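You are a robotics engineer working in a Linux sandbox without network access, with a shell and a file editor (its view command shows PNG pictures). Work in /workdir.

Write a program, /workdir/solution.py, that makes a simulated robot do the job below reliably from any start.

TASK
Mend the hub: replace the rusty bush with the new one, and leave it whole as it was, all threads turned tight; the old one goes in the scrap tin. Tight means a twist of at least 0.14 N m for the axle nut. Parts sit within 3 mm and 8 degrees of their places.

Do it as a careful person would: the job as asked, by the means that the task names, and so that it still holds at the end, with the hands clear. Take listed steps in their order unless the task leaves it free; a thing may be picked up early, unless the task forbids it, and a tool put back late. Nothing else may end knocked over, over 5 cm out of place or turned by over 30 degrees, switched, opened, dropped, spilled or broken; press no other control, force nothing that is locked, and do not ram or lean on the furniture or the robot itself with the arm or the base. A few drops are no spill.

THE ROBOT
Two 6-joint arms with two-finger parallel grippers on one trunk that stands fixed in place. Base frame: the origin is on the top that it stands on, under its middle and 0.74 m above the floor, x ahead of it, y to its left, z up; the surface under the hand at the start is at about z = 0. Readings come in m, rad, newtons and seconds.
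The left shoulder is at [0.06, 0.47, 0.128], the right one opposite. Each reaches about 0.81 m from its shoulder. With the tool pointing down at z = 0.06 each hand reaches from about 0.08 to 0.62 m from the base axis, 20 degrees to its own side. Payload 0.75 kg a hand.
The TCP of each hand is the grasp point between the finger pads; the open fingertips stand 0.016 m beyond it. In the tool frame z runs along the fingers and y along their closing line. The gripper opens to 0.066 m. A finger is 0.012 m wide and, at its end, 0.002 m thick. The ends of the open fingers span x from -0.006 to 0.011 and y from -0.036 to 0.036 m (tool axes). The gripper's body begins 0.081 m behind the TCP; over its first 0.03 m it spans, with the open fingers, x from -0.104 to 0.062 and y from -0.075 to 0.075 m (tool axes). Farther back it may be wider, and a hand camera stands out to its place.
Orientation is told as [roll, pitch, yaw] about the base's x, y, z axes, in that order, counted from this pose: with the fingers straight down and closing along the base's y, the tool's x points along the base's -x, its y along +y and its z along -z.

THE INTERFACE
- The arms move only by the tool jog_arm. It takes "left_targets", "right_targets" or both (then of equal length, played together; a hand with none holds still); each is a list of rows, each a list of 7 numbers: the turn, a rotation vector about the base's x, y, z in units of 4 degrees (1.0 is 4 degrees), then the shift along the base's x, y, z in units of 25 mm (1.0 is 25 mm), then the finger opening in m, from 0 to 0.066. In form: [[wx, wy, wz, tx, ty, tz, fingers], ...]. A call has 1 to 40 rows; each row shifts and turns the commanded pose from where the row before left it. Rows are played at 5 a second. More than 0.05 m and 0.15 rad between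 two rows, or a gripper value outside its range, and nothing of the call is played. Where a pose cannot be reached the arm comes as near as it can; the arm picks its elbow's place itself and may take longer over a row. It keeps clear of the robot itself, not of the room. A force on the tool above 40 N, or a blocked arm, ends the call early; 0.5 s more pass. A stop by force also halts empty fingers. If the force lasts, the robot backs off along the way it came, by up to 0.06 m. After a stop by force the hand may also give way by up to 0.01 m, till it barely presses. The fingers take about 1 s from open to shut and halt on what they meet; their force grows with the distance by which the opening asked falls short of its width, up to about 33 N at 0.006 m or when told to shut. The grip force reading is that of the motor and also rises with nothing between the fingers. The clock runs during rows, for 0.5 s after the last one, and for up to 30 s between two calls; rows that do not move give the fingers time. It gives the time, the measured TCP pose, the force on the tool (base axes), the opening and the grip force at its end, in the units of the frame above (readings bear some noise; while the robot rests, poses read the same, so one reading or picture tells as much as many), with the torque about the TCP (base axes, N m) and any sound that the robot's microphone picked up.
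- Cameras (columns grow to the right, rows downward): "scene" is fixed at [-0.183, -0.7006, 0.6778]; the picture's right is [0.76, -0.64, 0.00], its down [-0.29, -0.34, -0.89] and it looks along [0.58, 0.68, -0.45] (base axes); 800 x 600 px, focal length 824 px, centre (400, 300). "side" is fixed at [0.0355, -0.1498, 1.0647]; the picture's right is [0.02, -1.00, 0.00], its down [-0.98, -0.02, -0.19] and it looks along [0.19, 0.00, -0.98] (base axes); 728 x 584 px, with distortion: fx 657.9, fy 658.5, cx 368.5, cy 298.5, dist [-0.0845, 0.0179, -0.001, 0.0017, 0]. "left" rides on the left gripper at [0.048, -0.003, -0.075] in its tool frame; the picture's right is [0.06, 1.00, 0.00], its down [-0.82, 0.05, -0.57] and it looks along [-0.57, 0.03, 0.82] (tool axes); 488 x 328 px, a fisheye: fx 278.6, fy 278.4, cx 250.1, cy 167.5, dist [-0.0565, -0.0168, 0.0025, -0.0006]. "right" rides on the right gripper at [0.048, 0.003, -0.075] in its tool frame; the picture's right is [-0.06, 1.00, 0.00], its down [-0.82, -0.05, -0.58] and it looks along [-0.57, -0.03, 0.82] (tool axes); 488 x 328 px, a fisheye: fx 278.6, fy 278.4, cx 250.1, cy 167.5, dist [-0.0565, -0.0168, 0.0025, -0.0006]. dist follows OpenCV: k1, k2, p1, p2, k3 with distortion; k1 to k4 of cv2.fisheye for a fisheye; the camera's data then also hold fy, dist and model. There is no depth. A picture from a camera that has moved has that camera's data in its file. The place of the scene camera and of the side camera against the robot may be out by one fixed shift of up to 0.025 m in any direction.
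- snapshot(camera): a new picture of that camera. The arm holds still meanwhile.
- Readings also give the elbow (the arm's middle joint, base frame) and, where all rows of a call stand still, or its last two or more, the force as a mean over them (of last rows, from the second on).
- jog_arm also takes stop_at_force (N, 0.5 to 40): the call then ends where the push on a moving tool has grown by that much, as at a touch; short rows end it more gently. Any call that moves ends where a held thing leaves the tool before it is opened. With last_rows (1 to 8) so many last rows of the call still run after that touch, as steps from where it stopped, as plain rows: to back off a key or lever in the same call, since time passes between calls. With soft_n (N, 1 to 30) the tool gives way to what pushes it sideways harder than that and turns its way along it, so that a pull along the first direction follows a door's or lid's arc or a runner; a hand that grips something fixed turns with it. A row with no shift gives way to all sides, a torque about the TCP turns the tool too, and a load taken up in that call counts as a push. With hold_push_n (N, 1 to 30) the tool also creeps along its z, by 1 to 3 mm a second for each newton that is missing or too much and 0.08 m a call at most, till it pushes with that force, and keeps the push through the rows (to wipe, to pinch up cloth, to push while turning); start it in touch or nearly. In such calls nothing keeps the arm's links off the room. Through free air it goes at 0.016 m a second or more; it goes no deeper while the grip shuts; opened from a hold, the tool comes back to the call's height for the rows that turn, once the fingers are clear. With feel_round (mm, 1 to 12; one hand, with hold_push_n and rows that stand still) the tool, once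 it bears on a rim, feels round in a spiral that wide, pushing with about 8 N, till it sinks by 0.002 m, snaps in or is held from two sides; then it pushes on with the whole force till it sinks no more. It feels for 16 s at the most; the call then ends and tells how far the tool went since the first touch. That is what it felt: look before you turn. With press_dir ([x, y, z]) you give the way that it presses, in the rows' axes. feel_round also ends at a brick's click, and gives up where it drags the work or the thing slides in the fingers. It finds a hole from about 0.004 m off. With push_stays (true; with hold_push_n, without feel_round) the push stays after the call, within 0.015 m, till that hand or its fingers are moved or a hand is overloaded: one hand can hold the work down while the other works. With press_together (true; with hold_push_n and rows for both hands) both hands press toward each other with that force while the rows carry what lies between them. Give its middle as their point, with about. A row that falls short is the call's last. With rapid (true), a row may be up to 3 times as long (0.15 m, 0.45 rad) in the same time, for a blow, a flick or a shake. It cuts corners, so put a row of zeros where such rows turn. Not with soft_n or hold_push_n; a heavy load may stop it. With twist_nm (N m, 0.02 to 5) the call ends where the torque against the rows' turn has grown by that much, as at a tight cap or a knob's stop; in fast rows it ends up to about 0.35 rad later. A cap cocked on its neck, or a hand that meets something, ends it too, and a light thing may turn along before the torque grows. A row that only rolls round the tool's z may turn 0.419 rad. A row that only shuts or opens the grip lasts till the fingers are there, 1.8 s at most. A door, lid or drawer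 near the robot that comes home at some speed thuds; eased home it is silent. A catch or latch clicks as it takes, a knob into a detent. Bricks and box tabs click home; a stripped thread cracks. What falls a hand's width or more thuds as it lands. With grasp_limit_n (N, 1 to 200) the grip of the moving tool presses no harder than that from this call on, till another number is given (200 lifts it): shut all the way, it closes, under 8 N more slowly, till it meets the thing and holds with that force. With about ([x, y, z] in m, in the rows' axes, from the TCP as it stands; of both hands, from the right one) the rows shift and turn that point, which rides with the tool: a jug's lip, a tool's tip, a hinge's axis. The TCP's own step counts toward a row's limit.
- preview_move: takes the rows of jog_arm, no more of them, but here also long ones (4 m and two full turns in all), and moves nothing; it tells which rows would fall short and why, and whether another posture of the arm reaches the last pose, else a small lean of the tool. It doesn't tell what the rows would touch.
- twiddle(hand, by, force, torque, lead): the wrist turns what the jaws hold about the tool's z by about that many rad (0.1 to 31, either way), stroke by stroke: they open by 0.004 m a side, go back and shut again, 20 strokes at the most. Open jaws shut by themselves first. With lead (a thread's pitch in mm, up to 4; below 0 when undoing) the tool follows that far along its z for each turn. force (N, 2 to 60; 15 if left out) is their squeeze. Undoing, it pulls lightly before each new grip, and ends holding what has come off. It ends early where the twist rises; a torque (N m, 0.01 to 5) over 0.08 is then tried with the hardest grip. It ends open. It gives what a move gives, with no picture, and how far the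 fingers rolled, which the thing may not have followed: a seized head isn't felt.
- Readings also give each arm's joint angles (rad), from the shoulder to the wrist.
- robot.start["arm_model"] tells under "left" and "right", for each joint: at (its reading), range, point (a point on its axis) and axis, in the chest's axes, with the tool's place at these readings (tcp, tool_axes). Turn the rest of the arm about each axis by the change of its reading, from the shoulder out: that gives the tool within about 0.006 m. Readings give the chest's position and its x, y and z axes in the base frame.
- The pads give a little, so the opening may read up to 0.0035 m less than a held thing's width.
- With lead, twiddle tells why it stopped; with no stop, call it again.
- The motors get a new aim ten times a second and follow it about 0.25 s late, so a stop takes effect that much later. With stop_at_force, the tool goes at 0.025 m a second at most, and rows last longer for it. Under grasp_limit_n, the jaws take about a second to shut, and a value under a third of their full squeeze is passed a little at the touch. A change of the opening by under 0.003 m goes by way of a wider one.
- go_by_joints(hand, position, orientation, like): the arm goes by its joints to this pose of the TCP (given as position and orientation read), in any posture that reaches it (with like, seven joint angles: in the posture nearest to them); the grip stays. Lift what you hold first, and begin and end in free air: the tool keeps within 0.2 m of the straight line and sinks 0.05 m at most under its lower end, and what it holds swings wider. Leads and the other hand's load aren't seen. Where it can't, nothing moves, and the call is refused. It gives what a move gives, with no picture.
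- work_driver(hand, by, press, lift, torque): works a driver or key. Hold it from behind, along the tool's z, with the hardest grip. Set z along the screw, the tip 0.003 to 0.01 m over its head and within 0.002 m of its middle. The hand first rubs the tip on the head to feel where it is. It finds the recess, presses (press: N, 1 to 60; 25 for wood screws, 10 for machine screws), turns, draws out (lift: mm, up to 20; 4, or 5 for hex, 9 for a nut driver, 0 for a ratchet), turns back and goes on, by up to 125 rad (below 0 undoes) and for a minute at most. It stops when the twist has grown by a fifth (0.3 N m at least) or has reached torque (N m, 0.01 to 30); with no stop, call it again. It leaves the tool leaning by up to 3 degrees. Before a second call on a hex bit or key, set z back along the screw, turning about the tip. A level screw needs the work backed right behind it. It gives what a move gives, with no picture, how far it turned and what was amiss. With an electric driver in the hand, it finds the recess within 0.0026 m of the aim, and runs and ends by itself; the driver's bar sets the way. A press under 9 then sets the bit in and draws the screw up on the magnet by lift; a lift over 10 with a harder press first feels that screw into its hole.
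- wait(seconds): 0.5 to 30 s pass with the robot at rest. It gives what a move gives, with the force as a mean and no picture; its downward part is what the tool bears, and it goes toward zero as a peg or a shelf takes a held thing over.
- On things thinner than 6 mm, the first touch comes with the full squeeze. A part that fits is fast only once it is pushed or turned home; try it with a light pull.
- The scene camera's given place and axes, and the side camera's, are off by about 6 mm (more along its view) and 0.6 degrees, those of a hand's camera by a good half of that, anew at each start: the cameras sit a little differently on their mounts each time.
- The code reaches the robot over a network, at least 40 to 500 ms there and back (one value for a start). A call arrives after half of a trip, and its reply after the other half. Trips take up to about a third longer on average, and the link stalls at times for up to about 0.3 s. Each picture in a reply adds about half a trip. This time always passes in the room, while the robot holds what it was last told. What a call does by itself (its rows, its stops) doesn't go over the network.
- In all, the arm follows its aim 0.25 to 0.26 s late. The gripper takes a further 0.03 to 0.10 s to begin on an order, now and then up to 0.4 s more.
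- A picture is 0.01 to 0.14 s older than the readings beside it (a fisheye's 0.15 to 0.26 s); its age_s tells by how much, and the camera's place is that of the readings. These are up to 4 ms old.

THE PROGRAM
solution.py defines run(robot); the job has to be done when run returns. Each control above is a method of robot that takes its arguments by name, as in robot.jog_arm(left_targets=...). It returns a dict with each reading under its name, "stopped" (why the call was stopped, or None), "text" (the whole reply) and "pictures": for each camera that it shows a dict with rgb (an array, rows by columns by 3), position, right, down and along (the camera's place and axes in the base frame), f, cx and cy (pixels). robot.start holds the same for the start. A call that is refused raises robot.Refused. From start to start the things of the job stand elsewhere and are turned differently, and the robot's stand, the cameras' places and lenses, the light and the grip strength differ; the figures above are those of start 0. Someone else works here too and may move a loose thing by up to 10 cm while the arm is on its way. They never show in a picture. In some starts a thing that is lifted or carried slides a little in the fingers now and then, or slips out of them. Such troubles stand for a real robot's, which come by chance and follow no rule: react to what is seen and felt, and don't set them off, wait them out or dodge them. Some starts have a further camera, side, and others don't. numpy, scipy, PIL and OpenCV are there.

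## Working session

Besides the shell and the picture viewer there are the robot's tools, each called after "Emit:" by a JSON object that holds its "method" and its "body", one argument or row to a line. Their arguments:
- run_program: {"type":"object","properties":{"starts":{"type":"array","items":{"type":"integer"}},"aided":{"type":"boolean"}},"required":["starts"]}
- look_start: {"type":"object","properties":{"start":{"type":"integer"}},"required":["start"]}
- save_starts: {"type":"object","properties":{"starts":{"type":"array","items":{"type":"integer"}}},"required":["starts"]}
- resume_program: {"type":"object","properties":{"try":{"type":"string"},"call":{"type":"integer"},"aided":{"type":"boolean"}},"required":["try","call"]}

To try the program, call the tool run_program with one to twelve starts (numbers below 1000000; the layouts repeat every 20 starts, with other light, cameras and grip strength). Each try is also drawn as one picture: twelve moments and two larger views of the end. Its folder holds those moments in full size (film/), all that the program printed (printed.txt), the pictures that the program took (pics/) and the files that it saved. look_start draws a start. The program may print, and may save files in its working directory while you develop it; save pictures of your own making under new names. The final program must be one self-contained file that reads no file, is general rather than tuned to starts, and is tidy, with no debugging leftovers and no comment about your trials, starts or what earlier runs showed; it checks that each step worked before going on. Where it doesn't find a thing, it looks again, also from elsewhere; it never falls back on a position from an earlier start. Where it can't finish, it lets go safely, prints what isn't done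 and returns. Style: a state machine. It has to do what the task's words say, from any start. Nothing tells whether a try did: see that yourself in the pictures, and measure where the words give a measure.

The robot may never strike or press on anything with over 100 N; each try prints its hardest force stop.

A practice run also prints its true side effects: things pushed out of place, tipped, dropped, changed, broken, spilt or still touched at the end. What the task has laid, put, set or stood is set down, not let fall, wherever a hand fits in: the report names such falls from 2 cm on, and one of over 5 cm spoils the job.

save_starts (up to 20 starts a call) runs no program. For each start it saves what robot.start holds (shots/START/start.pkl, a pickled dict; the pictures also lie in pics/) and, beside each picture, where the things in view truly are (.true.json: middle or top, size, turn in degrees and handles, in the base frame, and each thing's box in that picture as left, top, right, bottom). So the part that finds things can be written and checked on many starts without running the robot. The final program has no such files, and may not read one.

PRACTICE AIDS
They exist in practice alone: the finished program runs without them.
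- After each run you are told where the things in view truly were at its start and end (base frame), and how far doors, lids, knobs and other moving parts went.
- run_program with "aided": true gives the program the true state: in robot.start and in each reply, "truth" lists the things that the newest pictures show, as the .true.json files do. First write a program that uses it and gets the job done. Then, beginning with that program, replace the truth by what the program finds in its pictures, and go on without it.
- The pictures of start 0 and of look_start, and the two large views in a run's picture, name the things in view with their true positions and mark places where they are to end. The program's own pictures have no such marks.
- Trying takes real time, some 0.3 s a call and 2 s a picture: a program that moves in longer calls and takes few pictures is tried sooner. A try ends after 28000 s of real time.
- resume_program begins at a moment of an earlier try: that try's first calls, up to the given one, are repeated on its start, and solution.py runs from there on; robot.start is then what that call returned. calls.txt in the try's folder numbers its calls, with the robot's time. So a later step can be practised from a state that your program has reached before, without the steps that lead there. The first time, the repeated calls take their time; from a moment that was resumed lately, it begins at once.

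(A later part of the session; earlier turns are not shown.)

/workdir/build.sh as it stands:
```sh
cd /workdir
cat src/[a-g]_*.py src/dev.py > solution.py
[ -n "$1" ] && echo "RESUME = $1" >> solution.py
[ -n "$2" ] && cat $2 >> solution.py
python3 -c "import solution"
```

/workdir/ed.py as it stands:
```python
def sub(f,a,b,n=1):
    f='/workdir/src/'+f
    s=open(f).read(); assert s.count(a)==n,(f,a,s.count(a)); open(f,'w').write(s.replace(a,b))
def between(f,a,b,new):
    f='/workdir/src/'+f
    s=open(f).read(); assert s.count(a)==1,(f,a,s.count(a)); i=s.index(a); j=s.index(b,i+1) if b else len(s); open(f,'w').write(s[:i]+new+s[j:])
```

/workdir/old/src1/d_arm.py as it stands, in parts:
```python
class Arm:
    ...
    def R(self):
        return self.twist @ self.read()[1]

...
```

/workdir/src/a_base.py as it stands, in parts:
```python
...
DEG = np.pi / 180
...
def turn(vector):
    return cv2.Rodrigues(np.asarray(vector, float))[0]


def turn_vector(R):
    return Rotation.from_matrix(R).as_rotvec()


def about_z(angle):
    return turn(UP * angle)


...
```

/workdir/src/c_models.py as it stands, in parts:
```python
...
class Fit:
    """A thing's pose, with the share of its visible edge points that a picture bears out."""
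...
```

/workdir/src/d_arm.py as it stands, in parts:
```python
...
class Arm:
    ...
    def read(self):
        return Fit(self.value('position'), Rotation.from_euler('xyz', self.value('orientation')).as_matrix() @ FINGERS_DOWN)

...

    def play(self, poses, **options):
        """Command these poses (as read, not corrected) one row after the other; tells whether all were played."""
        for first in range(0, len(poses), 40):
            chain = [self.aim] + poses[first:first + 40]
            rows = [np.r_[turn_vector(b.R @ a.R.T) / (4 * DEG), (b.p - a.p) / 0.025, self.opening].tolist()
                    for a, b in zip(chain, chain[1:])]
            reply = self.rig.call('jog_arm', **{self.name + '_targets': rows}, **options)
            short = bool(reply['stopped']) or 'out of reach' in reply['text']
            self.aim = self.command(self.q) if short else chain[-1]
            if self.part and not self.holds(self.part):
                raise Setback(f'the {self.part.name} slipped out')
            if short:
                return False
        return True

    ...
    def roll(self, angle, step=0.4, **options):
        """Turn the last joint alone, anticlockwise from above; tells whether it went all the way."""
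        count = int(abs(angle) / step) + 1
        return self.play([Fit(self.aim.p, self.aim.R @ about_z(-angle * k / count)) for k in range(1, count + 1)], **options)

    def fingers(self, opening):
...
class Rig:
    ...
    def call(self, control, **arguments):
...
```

View /workdir/runs/032_start7/film.png

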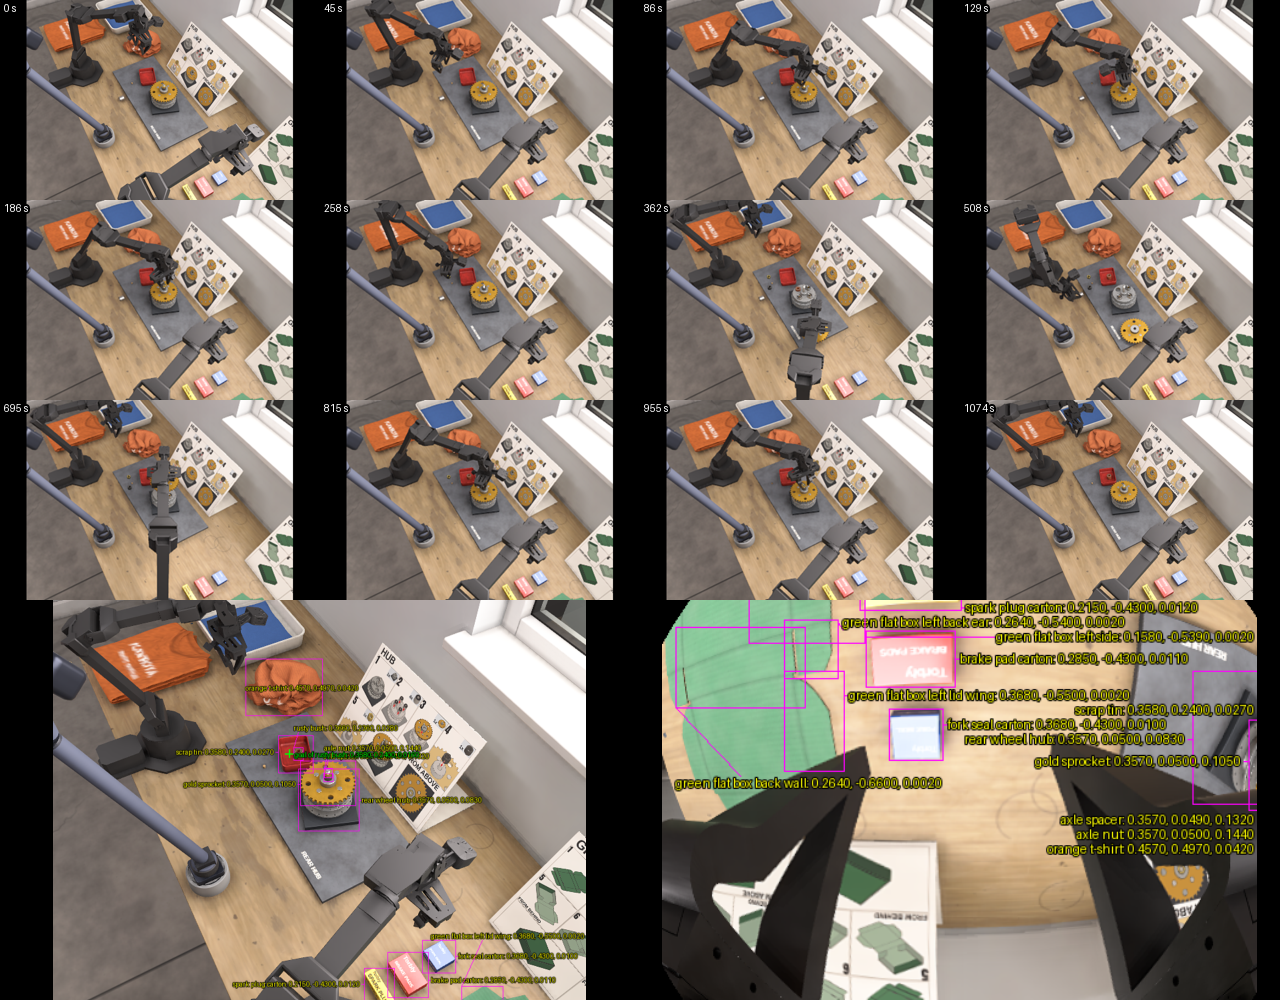

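```bash
cd /workdir; cat > e.py <<'EOF'
from ed import *
between('d_arm.py', '    def play(self, poses, **options):', '            reply = self.rig.call(', '''    def play(self, poses, step=0.145, **options):
        """Command these poses (as read, not corrected) in rows that turn by step at most; tells whether all were played."""
        way = [self.aim]
        for pose in poses:
            last = way[-1]
            swing, shift = turn_vector(pose.R @ last.R.T), pose.p - last.p
            count = int(max(np.linalg.norm(swing) / step, np.linalg.norm(shift) / 0.045)) + 1
            way += [Fit(last.p + shift * share, turn(swing * share) @ last.R) for share in np.arange(1, count + 1) / count]
        for first in range(0, len(way) - 1, 40):
            chain = way[first:first + 41]
            rows = [np.r_[turn_vector(b.R @ a.R.T) / (4 * DEG), (b.p - a.p) / 0.025, self.opening].tolist()
                    for a, b in zip(chain, chain[1:])]
''')
sub('d_arm.py', '''        count = int(abs(angle) / step) + 1
        return self.play([Fit(self.aim.p, self.aim.R @ about_z(-angle * k / count)) for k in range(1, count + 1)], **options)
''', '''        return self.play([Fit(self.aim.p, self.aim.R @ about_z(-angle * share)) for share in (0.5, 1)], step, **options)
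''')
EOF
python3 e.py; ./build.sh; cat > sm.py <<'EOF'
import sys,glob,re,os
for d in sorted(glob.glob(f'/workdir/runs/{sys.argv[1]}*')):
    L=open(d+'/trace.txt').read().split('\n')
    print('==',os.path.basename(d))
    st=[re.search(r'===== (\w+) at call (\d+)',l).groups() for l in L if '=====' in l]
    print('  ',' '.join(f"{a.replace('take_off','off').replace('_','')[:9]}@{b}" for a,b in st))
    for key in ('twists','seen height','lowered','lift','seated','rust '):
        x=[l.strip()[2:] for l in L if l.strip().startswith('# '+key) or key=='seated' and '# nut seated' in l]
        if key=='lowered': x=[re.search(r'\[(.*?)\]',l).group(1).split()[-1] for l in x]
        if key=='lift': x=[l.split()[1]+'/'+l.strip(']').split()[-1] for l in x]
        if key=='seated': x=[' '.join(l.split('[')[0].split()[-2:]) for l in x]
        if key=='twists': x=[' '.join(l.strip('] ').split()[-5:]) for l in x]
        if key=='seen height': x=[l.split()[-1] for l in x]
        print('  ',key+':',' | '.join(x))
    low=[(l.strip()[2:34]) for l in L if re.match(r'\s+# (hub|in hand|recognise|nut) ',l) and (m:=re.search(r' (\d\.\d+) ',l)) and float(m.group(1))<0.65]
    print('   low:',low[:12])
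    g=[re.search(r'\[(.*?)\]',l).group(1).split() for l in L if '# grip' in l]
    if g: print('   grip worst xy %.1f z %.1f..%.1f'%(max((float(a)**2+float(b)**2)**.5 for a,b,c in g),min(float(c) for a,b,c in g),max(float(c) for a,b,c in g)),len(g))
EOF
python3 sm.py 032_start7; python3 sm.py 032_start8
```

```text
== 032_start7
   survey@0 findloose@11 offnut@23 offspacer@114 offsprock@142 findrusty@170 scraprust@173 fitnewbus@205 fitsprock@284 fitspacer@334 fitnut@371 runnutdow@398 tightennu@470 withdraw@487
   twists: [0.15 0.17 0.26 0.25 0.3
   seen height: 1.5
   lowered: 7.8 | 5.6 | 0.8 | 7. | -14.2 | 31. | 1.5 | -1.4 | 1.5 | 2.6
   lift: -1.0/3.8 | -2.5/-6.5 | 0.2/-2.9 | 0.5/1.6 | 4.0/-1.5 | 5.5/-4.8 | 4.2/0.8 | 4.0/-0.3 | 0.1/-0.5 | -0.2/-2.5 | -0.9/-0.4 | -0.4/-0.3 | 3.3/-5.5 | 4.7/-4.5 | -0.7/-0.8 | -1.4/-2.1 | -2.0/0.5 | -1.5/1.1
   seated: bush 1.0 | sprocket 0.96 | spacer 0.57 | seated 0.91
   rust : rust [ 0.23 -0.03 -0.02 -0.02]
   low: ['nut 0.62 [-0.1  0.1 -0.5] 6', 'nut 0.64 [-0.5  0.1  7.1] 2']
   grip worst xy 1.0 z -1.4..1.3 18
== 032_start8
   survey@0 findloose@11 offnut@22 offspacer@118 offsprock@147 findrusty@181 scraprust@184 fitnewbus@216 fitsprock@252 fitspacer@301 fitnut@338 runnutdow@366 tightennu@430 withdraw@444
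   twists: [0.11 0.11 0.21 0.26 0.31
   seen height: 1.3
   lowered: -6.1 | 5.7 | -11.8 | 5.4 | 1.4 | -2.4 | -2.1 | 1.4
   lift: 2.2/-1.5 | 0.7/2.1 | 0.3/0.6 | 1.7/-0.6 | 2.5/-1.4 | 4.4/-2.3 | 2.8/2.1 | 3.7/3.7 | 2.1/-0.2 | 8.6/-0.9 | 1.3/-4.5 | 1.7/-3.5 | 1.9/-1.9 | 2.7/-1.0 | 1.1/-0.9 | 2.4/-1.6
   seated: bush 0.94 | sprocket 0.93 | spacer 0.63 | seated 0.95
   rust : rust [ 0.14 -0.12 -0.07 -0.1 ]
   low: []
   grip worst xy 1.9 z -1.1..1.7 18
```

Emit:
{"method": "run_program", "body": {
  "starts": [14,16,0,1,2,3]
}}

```text
start 14: the program ran to its end; ended at 2619 s after 1230 calls; force stops 0; side effects: none; picture: runs/033_start14/film.png
truly, at the start (base frame, m): rear wheel hub middle [0.316, -0.073, 0.083], turned -99.0 degrees; bush middle [0.254, 0.079, 0.024], turned -39.0 degrees; gold sprocket middle [0.316, -0.073, 0.105], turned -99.0 degrees; axle spacer middle [0.316, -0.073, 0.132], turned -99.0 degrees; axle nut middle [0.316, -0.073, 0.144], turned -99.0 degrees; tin top [0.37, 0.212, 0.016], turned -91.0 degrees; grey job board middle [0.337, 0.028, 0.01], turned -91.0 degrees; scrap tin middle [0.37, 0.212, 0.027], turned -91.0 degrees; rear hub leaflet middle [0.594, 0.014, 0.133], turned -90.0 degrees
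truly, at the end (base frame, m): rear wheel hub middle [0.32, -0.068, 0.083], turned -98.0 degrees; bush middle [0.342, -0.098, 0.09], turned -98.0 degrees; bush middle [0.35, -0.046, 0.09], turned -98.0 degrees; bush middle [0.298, -0.038, 0.09], turned 171.0 degrees; bush middle [0.291, -0.09, 0.09], turned -98.0 degrees; gold sprocket middle [0.321, -0.068, 0.105], turned -99.0 degrees; axle spacer middle [0.321, -0.068, 0.132], turned 176.0 degrees; axle nut middle [0.321, -0.068, 0.145], turned -97.0 degrees; rusty bush middle [0.377, 0.217, 0.028], turned -77.0 degrees; tin top [0.373, 0.215, 0.016], turned -91.0 degrees; brake pad carton middle [0.285, -0.48, 0.011], turned -90.0 degrees; spark plug carton middle [0.215, -0.48, 0.012], turned -90.0 degrees; fork seal carton middle [0.368, -0.48, 0.01], turned -90.0 degrees; orange t-shirt middle [0.458, 0.448, 0.044], its own corners (two of the hem, then the upper outer ends) [[0.552, 0.456, 0.003], [0.448, 0.429, 0.002], [0.539, 0.576, 0.012], [0.527, 0.388, 0.001]], the middle of its top edge [0.348, 0.479, 0.005], 12% lying open; green flat box left back ear middle [0.264, -0.589, 0.002], turned to 0.0 degrees (shut 90.0, open 0.0); scrap tin middle [0.373, 0.215, 0.027], turned -91.0 degrees
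truly, parts that move: green flat box left back ear turns from 90 (shut) to 0 (open) degrees: 0 at the start, 0 to 0 on the way, 0 at the end; green flat box left lid wing turns from 90 (shut) to 0 (open) degrees: 0 at the start, 0 to 0 on the way, 0 at the end; green flat box left side turns from 90 (shut) to 0 (open) degrees: 0 at the start, 0 to 0 on the way, 0 at the end; green flat box left front ear turns from 90 (shut) to 0 (open) degrees: -0 at the start, -0 to -0 on the way, -0 at the end; green flat box back wall turns from 90 (shut) to 0 (open) degrees: -0 at the start, -0 to -0 on the way, -0 at the end; green flat box lid turns from 90 (shut) to 0 (open) degrees: 0 at the start, 0 to 0 on the way, 0 at the end
[398] fit_nut: the axle nut does not show on its seat
[417] fit_nut: the axle nut slipped out
[585] run_nut_down: the nut does not run down
[691] run_nut_down: the nut does not run down
[797] run_nut_down: the nut does not run down
[908] run_nut_down: the nut does not run down
[1017] run_nut_down: the nut does not run down
[1116] run_nut_down: the nut does not run down
[1226] run_nut_down: the nut does not run down
The hub is not mended: the step "run nut down" and those after it are not done.

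start 16: the program ran to its end; ended at 472 s after 220 calls; force stops 1, the hardest at 40 N; side effects: none; picture: runs/033_start16/film.png
truly, at the start (base frame, m): rear wheel hub middle [0.356, -0.073, 0.083], turned -69.0 degrees; bush middle [0.163, 0.257, 0.013], turned -80.0 degrees; gold sprocket middle [0.356, -0.073, 0.105], turned -69.0 degrees; axle spacer middle [0.356, -0.073, 0.132], turned -69.0 degrees; axle nut middle [0.356, -0.073, 0.144], turned -69.0 degrees; tin top [0.315, 0.235, 0.016], turned 62.0 degrees; grey job board middle [0.33, 0.045, 0.01], turned -90.0 degrees; scrap tin middle [0.315, 0.235, 0.027], turned 62.0 degrees; rear hub leaflet middle [0.599, 0.037, 0.133], turned -85.0 degrees
truly, at the end (base frame, m): rear wheel hub middle [0.356, -0.073, 0.083], turned -69.0 degrees; bush middle [0.163, 0.257, 0.013], turned -80.0 degrees; gold sprocket middle [0.356, -0.073, 0.105], turned -69.0 degrees; axle spacer middle [0.227, -0.212, 0.019], turned -58.0 degrees; axle nut middle [0.23, -0.289, 0.006], turned 171.0 degrees; tin top [0.315, 0.235, 0.016], turned 62.0 degrees; brake pad carton middle [0.285, -0.48, 0.011], turned -90.0 degrees; fork seal carton middle [0.368, -0.48, 0.01], turned -90.0 degrees; spark plug carton middle [0.215, -0.48, 0.012], turned -90.0 degrees; orange t-shirt middle [0.458, 0.448, 0.044], its own corners (two of the hem, then the upper outer ends) [[0.552, 0.456, 0.003], [0.448, 0.429, 0.002], [0.539, 0.576, 0.012], [0.527, 0.388, 0.001]], the middle of its top edge [0.348, 0.479, 0.005], 12% lying open; scrap tin middle [0.315, 0.235, 0.027], turned 62.0 degrees; green flat box left back ear middle [0.264, -0.589, 0.002], turned to 0.0 degrees (shut 90.0, open 0.0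); green flat box left lid wing middle [0.368, -0.599, 0.002], turned to 0.0 degrees (shut 90.0, open 0.0); green flat box left side middle [0.159, -0.589, 0.002], turned to 0.0 degrees (shut 90.0, open 0.0); green flat box left front ear middle [0.051, -0.589, 0.002], turned to -0.0 degrees (shut 90.0, open 0.0); green flat box back wall middle [0.264, -0.71, 0.002], turned to -0.0 degrees (shut 90.0, open 0.0)
truly, parts that move: green flat box left back ear turns from 90 (shut) to 0 (open) degrees: 0 at the start, 0 to 0 on the way, 0 at the end; green flat box left lid wing turns from 90 (shut) to 0 (open) degrees: 0 at the start, 0 to 0 on the way, 0 at the end; green flat box left side turns from 90 (shut) to 0 (open) degrees: 0 at the start, 0 to 0 on the way, 0 at the end; green flat box back wall turns from 90 (shut) to 0 (open) degrees: -0 at the start, -0 to -0 on the way, -0 at the end; green flat box lid turns from 90 (shut) to 0 (open) degrees: 0 at the start, 0 to 0 on the way, 0 at the end; green flat box left front ear turns from 90 (shut) to 0 (open) degrees: -0 at the start, -0 to -0 on the way, -0 at the end
[171] take_off_sprocket: there is no room to park the sprocket
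[179] take_off_sprocket: there is no room to park the sprocket
[187] take_off_sprocket: there is no room to park the sprocket
[195] take_off_sprocket: there is no room to park the sprocket
[203] take_off_sprocket: there is no room to park the sprocket
[211] take_off_sprocket: there is no room to park the sprocket
[219] take_off_sprocket: there is no room to park the sprocket
The hub is not mended: the step "take off sprocket" and those after it are not done.

start 0: the program ran to its end; ended at 867 s after 460 calls; force stops 0; side effects: none; picture: runs/033_start0/film.png
truly, at the start (base frame, m): rear wheel hub middle [0.348, 0.057, 0.083], turned -115.0 degrees; bush middle [0.216, 0.268, 0.024], turned 24.0 degrees; gold sprocket middle [0.348, 0.057, 0.105], turned -115.0 degrees; axle spacer middle [0.348, 0.057, 0.132], turned -115.0 degrees; axle nut middle [0.348, 0.057, 0.144], turned -115.0 degrees; tin top [0.179, 0.095, 0.013], turned 112.0 degrees; brake pad carton middle [0.285, -0.48, 0.011], turned -90.0 degrees; fork seal carton middle [0.368, -0.48, 0.01], turned -90.0 degrees; spark plug carton middle [0.215, -0.48, 0.012], turned -90.0 degrees; scrap tin middle [0.178, 0.095, 0.024], turned 112.0 degrees; grey job board middle [0.33, 0.045, 0.01], turned -90.0 degrees; green flat box left back ear middle [0.264, -0.59, 0.002], turned to 0.0 degrees (shut 90.0, open 0.0); green flat box left lid wing middle [0.368, -0.6, 0.002], turned to 0.0 degrees (shut 90.0, open 0.0); green flat box left side middle [0.158, -0.589, 0.002], turned to 0.0 degrees (shut 90.0, open 0.0); orange t-shirt middle [0.458, 0.447, 0.044], its own corners (two of the hem, then the upper outer ends) [[0.552, 0.455, 0.003], [0.448, 0.429, 0.002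], [0.539, 0.576, 0.012], [0.527, 0.388, 0.001]], the middle of its top edge [0.348, 0.479, 0.005], 12% lying open; rear hub leaflet middle [0.596, 0.018, 0.133], turned -92.0 degrees
truly, at the end (base frame, m): rear wheel hub middle [0.348, 0.056, 0.083], turned -115.0 degrees; bush middle [0.335, 0.091, 0.09], turned 20.0 degrees; gold sprocket middle [0.348, 0.057, 0.105], turned -115.0 degrees; axle spacer middle [0.348, 0.057, 0.132], turned -125.0 degrees; axle nut middle [0.348, 0.056, 0.144], turned 94.0 degrees; rusty bush middle [0.15, 0.104, 0.022], turned -140.0 degrees; tin top [0.154, 0.11, 0.01], turned 91.0 degrees; brake pad carton middle [0.285, -0.48, 0.011], turned -90.0 degrees; spark plug carton middle [0.215, -0.48, 0.012], turned -90.0 degrees; fork seal carton middle [0.368, -0.48, 0.01], turned -90.0 degrees; orange t-shirt middle [0.458, 0.447, 0.044], its own corners (two of the hem, then the upper outer ends) [[0.552, 0.455, 0.003], [0.448, 0.429, 0.002], [0.539, 0.576, 0.012], [0.527, 0.388, 0.001]], the middle of its top edge [0.348, 0.479, 0.005], 12% lying open; green flat box left back ear middle [0.264, -0.59, 0.002], turned to 0.0 degrees (shut 90.0, open 0.0); green flat box left lid wing middle [0.368, -0.6, 0.002], turned to 0.0 degrees (shut 90.0, open 0.0); green flat box left side middle [0.158, -0.589, 0.002], turned to 0.0 degrees (shut 90.0, open 0.0); green flat box left front ear middle [0.051, -0.589, 0.002], turned to -0.0 degrees (shut 90.0, open 0.0); green flat box back wall middle [0.264, -0.71, 0.002], turned to -0.0 degrees (shut 90.0, open 0.0)
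truly, parts that move: green flat box left back ear turns from 90 (shut) to 0 (open) degrees: 0 at the start, 0 to 0 on the way, 0 at the end; green flat box left lid wing turns from 90 (shut) to 0 (open) degrees: 0 at the start, 0 to 0 on the way, 0 at the end; green flat box left side turns from 90 (shut) to 0 (open) degrees: 0 at the start, 0 to 0 on the way, 0 at the end; green flat box back wall turns from 90 (shut) to 0 (open) degrees: -0 at the start, -0 to -0 on the way, -0 at the end; green flat box lid turns from 90 (shut) to 0 (open) degrees: 0 at the start, 0 to 0 on the way, 0 at the end; green flat box left front ear turns from 90 (shut) to 0 (open) degrees: -0 at the start, -0 to -0 on the way, -0 at the end

start 1: the program ran to its end; ended at 995 s after 479 calls; force stops 0; side effects: none; picture: runs/033_start1/film.png
truly, at the start (base frame, m): rear wheel hub middle [0.335, 0.011, 0.083], turned -115.0 degrees; bush middle [0.306, 0.147, 0.024], turned -128.0 degrees; gold sprocket middle [0.335, 0.011, 0.105], turned -115.0 degrees; axle spacer middle [0.335, 0.011, 0.132], turned -115.0 degrees; axle nut middle [0.335, 0.011, 0.144], turned -115.0 degrees; tin top [0.268, 0.287, 0.016], turned 1.0 degrees; grey job board middle [0.337, 0.047, 0.01], turned -93.0 degrees; scrap tin middle [0.268, 0.287, 0.027], turned 1.0 degrees; rear hub leaflet middle [0.612, 0.017, 0.133], turned -90.0 degrees; orange t-shirt middle [0.458, 0.447, 0.044], its own corners (two of the hem, then the upper outer ends) [[0.552, 0.455, 0.003], [0.448, 0.429, 0.002], [0.539, 0.576, 0.012], [0.527, 0.388, 0.001]], the middle of its top edge [0.348, 0.479, 0.005], 12% lying open
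truly, at the end (base frame, m): rear wheel hub middle [0.336, 0.01, 0.083], turned -115.0 degrees; bush middle [0.323, 0.045, 0.09], turned -123.0 degrees; gold sprocket middle [0.336, 0.011, 0.105], turned -115.0 degrees; axle spacer middle [0.336, 0.01, 0.132], turned 3.0 degrees; axle nut middle [0.336, 0.01, 0.144], turned 97.0 degrees; rusty bush middle [0.274, 0.286, 0.028], turned -102.0 degrees; tin top [0.269, 0.286, 0.016], turned 1.0 degrees; brake pad carton middle [0.285, -0.48, 0.011], turned -90.0 degrees; scrap tin middle [0.269, 0.286, 0.027], turned 1.0 degrees; spark plug carton middle [0.215, -0.48, 0.012], turned -90.0 degrees; fork seal carton middle [0.368, -0.48, 0.01], turned -90.0 degrees; orange t-shirt middle [0.458, 0.447, 0.044], its own corners (two of the hem, then the upper outer ends) [[0.552, 0.455, 0.003], [0.448, 0.429, 0.002], [0.539, 0.576, 0.012], [0.527, 0.388, 0.001]], the middle of its top edge [0.348, 0.479, 0.005], 12% lying open; green flat box left back ear middle [0.264, -0.59, 0.002], turned to 0.0 degrees (shut 90.0, open 0.0); green flat box left lid wing middle [0.368, -0.6, 0.002], turned to 0.0 degrees (shut 90.0, open 0.0); green flat box left side middle [0.158, -0.589, 0.002], turned to 0.0 degrees (shut 90.0, open 0.0); green flat box left front ear middle [0.051, -0.589, 0.002], turned to -0.0 degrees (shut 90.0, open 0.0)
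truly, parts that move: green flat box left back ear turns from 90 (shut) to 0 (open) degrees: 0 at the start, 0 to 0 on the way, 0 at the end; green flat box left lid wing turns from 90 (shut) to 0 (open) degrees: 0 at the start, 0 to 0 on the way, 0 at the end; green flat box left side turns from 90 (shut) to 0 (open) degrees: 0 at the start, 0 to 0 on the way, 0 at the end; green flat box back wall turns from 90 (shut) to 0 (open) degrees: -0 at the start, -0 to -0 on the way, -0 at the end; green flat box lid turns from 90 (shut) to 0 (open) degrees: 0 at the start, 0 to 0 on the way, 0 at the end; green flat box left front ear turns from 90 (shut) to 0 (open) degrees: -0 at the start, -0 to -0 on the way, -0 at the end
[104] take_off_nut: the axle nut slipped out

start 2: the program ran to its end; ended at 1004 s after 484 calls; force stops 0; side effects: none; picture: runs/033_start2/film.png
truly, at the start (base frame, m): rear wheel hub middle [0.316, -0.032, 0.083], turned -115.0 degrees; bush middle [0.221, 0.218, 0.024], turned 121.0 degrees; gold sprocket middle [0.316, -0.032, 0.105], turned -115.0 degrees; axle spacer middle [0.316, -0.032, 0.132], turned -115.0 degrees; axle nut middle [0.316, -0.032, 0.144], turned -115.0 degrees; tin top [0.322, 0.268, 0.016], turned 47.0 degrees; grey job board middle [0.33, 0.045, 0.01], turned -90.0 degrees; scrap tin middle [0.322, 0.268, 0.027], turned 47.0 degrees; rear hub leaflet middle [0.592, 0.017, 0.133], turned -86.0 degrees
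truly, at the end (base frame, m): rear wheel hub middle [0.317, -0.031, 0.083], turned -115.0 degrees; bush middle [0.329, -0.066, 0.09], turned -115.0 degrees; bush middle [0.351, -0.019, 0.09], turned -116.0 degrees; bush middle [0.304, 0.003, 0.09], turned 115.0 degrees; bush middle [0.282, -0.044, 0.09], turned -115.0 degrees; gold sprocket middle [0.317, -0.031, 0.105], turned -116.0 degrees; axle spacer middle [0.317, -0.031, 0.132], turned -105.0 degrees; axle nut middle [0.317, -0.031, 0.144], turned -48.0 degrees; rusty bush middle [0.325, 0.269, 0.028], turned -93.0 degrees; tin top [0.323, 0.269, 0.016], turned 47.0 degrees; brake pad carton middle [0.285, -0.48, 0.011], turned -90.0 degrees; spark plug carton middle [0.215, -0.48, 0.012], turned -90.0 degrees; orange t-shirt middle [0.458, 0.448, 0.044], its own corners (two of the hem, then the upper outer ends) [[0.552, 0.456, 0.003], [0.448, 0.429, 0.002], [0.539, 0.576, 0.012], [0.527, 0.388, 0.001]], the middle of its top edge [0.348, 0.479, 0.005], 12% lying open; fork seal carton middle [0.368, -0.48, 0.01], turned -90.0 degrees; scrap tin middle [0.323, 0.269, 0.027], turned 47.0 degrees; green flat box left back ear middle [0.264, -0.589, 0.002], turned to 0.0 degrees (shut 90.0, open 0.0)
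truly, parts that move: green flat box left back ear turns from 90 (shut) to 0 (open) degrees: 0 at the start, 0 to 0 on the way, 0 at the end; green flat box left lid wing turns from 90 (shut) to 0 (open) degrees: 0 at the start, 0 to 0 on the way, 0 at the end; green flat box left side turns from 90 (shut) to 0 (open) degrees: 0 at the start, 0 to 0 on the way, 0 at the end; green flat box left front ear turns from 90 (shut) to 0 (open) degrees: -0 at the start, -0 to -0 on the way, -0 at the end; green flat box back wall turns from 90 (shut) to 0 (open) degrees: -0 at the start, -0 to -0 on the way, -0 at the end

start 3: the program ran to its end; ended at 954 s after 506 calls; force stops 1, the hardest at 44 N; side effects: none; picture: runs/033_start3/film.png
truly, at the start (base frame, m): rear wheel hub middle [0.325, -0.045, 0.083], turned -46.0 degrees; bush middle [0.236, 0.108, 0.024], turned -148.0 degrees; gold sprocket middle [0.325, -0.045, 0.105], turned -46.0 degrees; axle spacer middle [0.325, -0.045, 0.132], turned -46.0 degrees; axle nut middle [0.325, -0.045, 0.144], turned -46.0 degrees; tin top [0.365, 0.191, 0.016], turned -135.0 degrees; scrap tin middle [0.365, 0.191, 0.027], turned -135.0 degrees; grey job board middle [0.33, 0.045, 0.01], turned -90.0 degrees; rear hub leaflet middle [0.598, 0.04, 0.133], turned -95.0 degrees
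truly, at the end (base frame, m): rear wheel hub middle [0.325, -0.045, 0.083], turned -46.0 degrees; bush middle [0.362, -0.046, 0.09], turned -46.0 degrees; bush middle [0.326, -0.008, 0.09], turned -46.0 degrees; bush middle [0.288, -0.044, 0.09], turned 75.0 degrees; bush middle [0.325, -0.082, 0.09], turned -46.0 degrees; gold sprocket middle [0.326, -0.044, 0.105], turned -46.0 degrees; axle spacer middle [0.325, -0.045, 0.132], turned -47.0 degrees; axle nut middle [0.325, -0.045, 0.144], turned 87.0 degrees; rusty bush middle [0.374, 0.18, 0.028], turned -51.0 degrees; tin top [0.365, 0.191, 0.016], turned -135.0 degrees; brake pad carton middle [0.285, -0.48, 0.011], turned -90.0 degrees; spark plug carton middle [0.215, -0.48, 0.012], turned -90.0 degrees; orange t-shirt middle [0.458, 0.448, 0.044], its own corners (two of the hem, then the upper outer ends) [[0.552, 0.456, 0.003], [0.448, 0.429, 0.002], [0.539, 0.576, 0.012], [0.527, 0.388, 0.001]], the middle of its top edge [0.348, 0.479, 0.005], 12% lying open; fork seal carton middle [0.368, -0.48, 0.01], turned -90.0 degrees; green flat box left back ear middle [0.264, -0.589, 0.002], turned to 0.0 degrees (shut 90.0, open 0.0); scrap tin middle [0.365, 0.191, 0.027], turned -135.0 degrees
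truly, parts that move: green flat box left back ear turns from 90 (shut) to 0 (open) degrees: 0 at the start, 0 to 0 on the way, 0 at the end; green flat box left lid wing turns from 90 (shut) to 0 (open) degrees: 0 at the start, 0 to 0 on the way, 0 at the end; green flat box left side turns from 90 (shut) to 0 (open) degrees: 0 at the start, 0 to 0 on the way, 0 at the end; green flat box left front ear turns from 90 (shut) to 0 (open) degrees: -0 at the start, -0 to -0 on the way, -0 at the end; green flat box back wall turns from 90 (shut) to 0 (open) degrees: -0 at the start, -0 to -0 on the way, -0 at the end
```

```bash
cd /workdir; python3 sm.py 033 | cut -c1-420
```

```text
== 033_start0
   survey@0 findloose@11 offnut@22 offspacer@122 offsprock@152 findrusty@182 scraprust@185 fitnewbus@226 fitsprock@259 fitspacer@308 fitnut@346 runnutdow@378 tightennu@444 withdraw@459
   twists: twists [0.3 0.32 0.35
   seen height: 0.1
   lowered: 4.2 | 6.2 | 6.4 | -1.5 | -0.5 | -1.7 | 1.8 | 1.6
   lift: 0.2/-0.8 | 1.1/-3.5 | -0.7/3.8 | 1.6/3.8 | 4.9/-1.2 | 0.3/1.2 | 2.3/-0.2 | 2.9/0.6 | -1.3/0.0 | -1.5/-0.9 | 5.4/-4.9 | 5.4/-5.8 | 2.4/-1.8 | 1.4/-3.1 | 0.0/-1.5 | 0.5/-1.9
   seated: bush 1.0 | sprocket 0.97 | spacer 0.73 | seated 0.88
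   rust : rust [ 0.17 -0.11 -0.1  -0.1 ]
   low: ['nut 0.6 [ 0.  -0.1 -0.8] 37']
   grip worst xy 1.4 z -0.8..2.4 18
== 033_start1
   survey@0 findloose@11 offnut@22 offnut@106 offspacer@146 offsprock@172 findrusty@198 scraprust@201 fitnewbus@237 fitsprock@267 fitspacer@318 fitnut@361 runnutdow@390 tightennu@463 withdraw@478
   twists: twists [0.14 0.26 0.34
   seen height: 1.6
   lowered: -6.4 | 6.6 | 4.4 | -9.6 | 0.4 | -2.7 | -0.8 | 2.3
   lift: 1.9/-3.3 | -1.1/1.6 | 1.1/-2.1 | 3.3/-3.4 | 4.3/0.6 | 4.9/-2.9 | 2.6/-2.9 | 2.7/-0.8 | 1.7/-2.1 | 0.1/-2.5 | 3.4/-4.4 | 1.6/-3.9 | 2.4/-1.1 | 2.4/-1.7 | 0.7/-1.3 | -0.0/0.2
   seated: seated 0.73 | bush 1.0 | sprocket 0.95 | spacer 0.57 | seated 0.81
   rust : rust [0.26 0.02 0.03 0.03]
   low: ['recognise axle nut 0.53 [-16.5  ', 'nut 0.6 [-0.3  0.   6.6] 9']
   grip worst xy 1.3 z -1.7..4.1 19
== 033_start14
   survey@0 findloose@11 offnut@22 offspacer@128 offsprock@159 findrusty@189 scraprust@192 fitnewbus@223 fitsprock@272 fitspacer@321 fitnut@357 fitnut@399 fitnut@419 runnutdow@480 runnutdow@587 runnutdow@693 runnutdow@799 runnutdow@910 runnutdow@1019 runnutdow@1118
   twists: 
   seen height: 3.1 | -6.4
   lowered: -4.8 | -9. | -7.8 | 2. | 14.6 | -0.4 | -2.6 | -0.8 | 7.8 | 1.7 | -7.6
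   lift: 1.3/2.4 | 0.2/2.5 | 0.6/1.4 | 1.9/-1.6 | 4.1/-2.9 | 6.3/-3.9 | 1.8/-5.0 | -0.5/-5.3 | 3.3/-0.9 | 2.5/-1.0 | -0.1/-3.3 | 0.5/-3.9 | -0.5/-1.1 | -0.5/-2.1 | -0.4/-1.5 | 0.7/-0.8 | 1.2/-2.1 | 3.2/-1.6 | 3.2/-0.9
   seated: bush 1.0 | sprocket 0.97 | spacer 0.6 | seated 0.37 | seated 0.19 | seated 0.93
   rust : rust [ 0.17 -0.07 -0.06 -0.05]
   low: ['nut seated 0.37 [ -0.1  -0.1 -10', 'recognise axle nut 0.58 [-2.8 -4', 'nut seated 0.19 [-0.  -0.1 -9.4]', 'recognise axle nut 0.22 [-11.   ', 'recognise axle nut 0.25 [-11.1  ', 'recognise axle nut 0.39 [-6.3 -7', 'recognise axle nut 0.37 [-3.9 -2', 'recognise axle nut 0.43 [ 5.7 11', 'recognise axle nut 0.36 [-0.  -4', 'recognise axle nut 0.31 [-2.1 -0', 'recognise axle nut 0.47 [-4.7  9', 'nut 0.64 [ 0. 
   grip worst xy 1.8 z -1.7..2.9 108
== 033_start16
   survey@0 findloose@11 offnut@44 offspacer@136 offsprock@163 offsprock@171 offsprock@179 offsprock@187 offsprock@195 offsprock@203 offsprock@211
   twists: 
   seen height: 
   lowered: -7.2 | 6.3
   lift: 1.5/-3.9 | 1.7/-4.7 | 1.4/0.0 | 0.1/1.0
   seated: 
   rust : 
   low: ['recognise new bush 0.31 [-10.   ', 'recognise new bush 0.24 [ 6.3 -6', 'recognise new bush 0.22 [-9.3 -2', 'recognise new bush 0.19 [ -4.1 -']
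   grip worst xy 0.6 z -1.0..0.5 9
== 033_start2
   survey@0 findloose@11 offnut@22 offspacer@120 offsprock@152 findrusty@185 scraprust@188 fitnewbus@225 fitsprock@257 fitspacer@311 fitnut@350 runnutdow@395 tightennu@467 withdraw@483
   twists: twists [0.22 0.25 0.24 0.25
   seen height: 2.7
   lowered: 7.1 | 5.9 | -7.2 | 5.2 | -0.7 | -0.7 | 3.8 | 7.4 | 2.3
   lift: -0.2/-0.6 | 1.9/-0.9 | 0.4/2.2 | -1.9/-2.0 | 2.0/-1.0 | 2.1/-11.1 | 2.2/-2.9 | 0.1/-5.8 | -1.0/-1.4 | -1.4/0.0 | 0.8/-5.3 | -0.4/-2.7 | 1.4/-2.2 | 0.7/-1.9 | -0.2/-2.3 | -0.6/-0.9
   seated: bush 1.0 | sprocket 0.91 | spacer 0.63 | seated 0.98
   rust : rust [ 0.24 -0.    0.01  0.01]
   low: ['nut 0.63 [-0.1 -0.1  8.2] 51', 'nut 0.56 [-0.1  0.  -1.5] 15']
   grip worst xy 1.1 z -1.3..2.2 19
== 033_start3
   survey@0 findloose@11 offnut@26 offspacer@134 offsprock@161 findrusty@193 scraprust@196 fitnewbus@229 fitsprock@285 fitspacer@338 fitnut@374 runnutdow@418 tightennu@489 withdraw@505
   twists: twists [0.17 0.21 0.26 0.28
   seen height: 0.7
   lowered: -6.5 | 6.6 | -12.6 | 10.1 | 7.8 | -2.7 | -2.8 | -0.7 | 8.4 | 2.3
   lift: 2.8/-0.4 | 1.5/3.1 | -3.3/2.2 | 2.3/3.5 | 1.4/0.6 | 6.5/-8.2 | -0.7/-2.2 | 0.2/-5.1 | 1.5/-1.3 | 0.1/-1.9 | 1.2/-1.6 | 1.2/-3.9 | -0.0/-2.5 | -0.1/-1.6 | 0.9/-2.1 | 0.6/-0.5
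   seated: bush 0.97 | sprocket 0.95 | spacer 0.55 | seated 1.0
   rust : rust [0.06 0.05 0.29 0.05]
   low: ['recognise new bush 0.04 [ -7.7 -']
   grip worst xy 1.3 z -1.4..1.2 19
```

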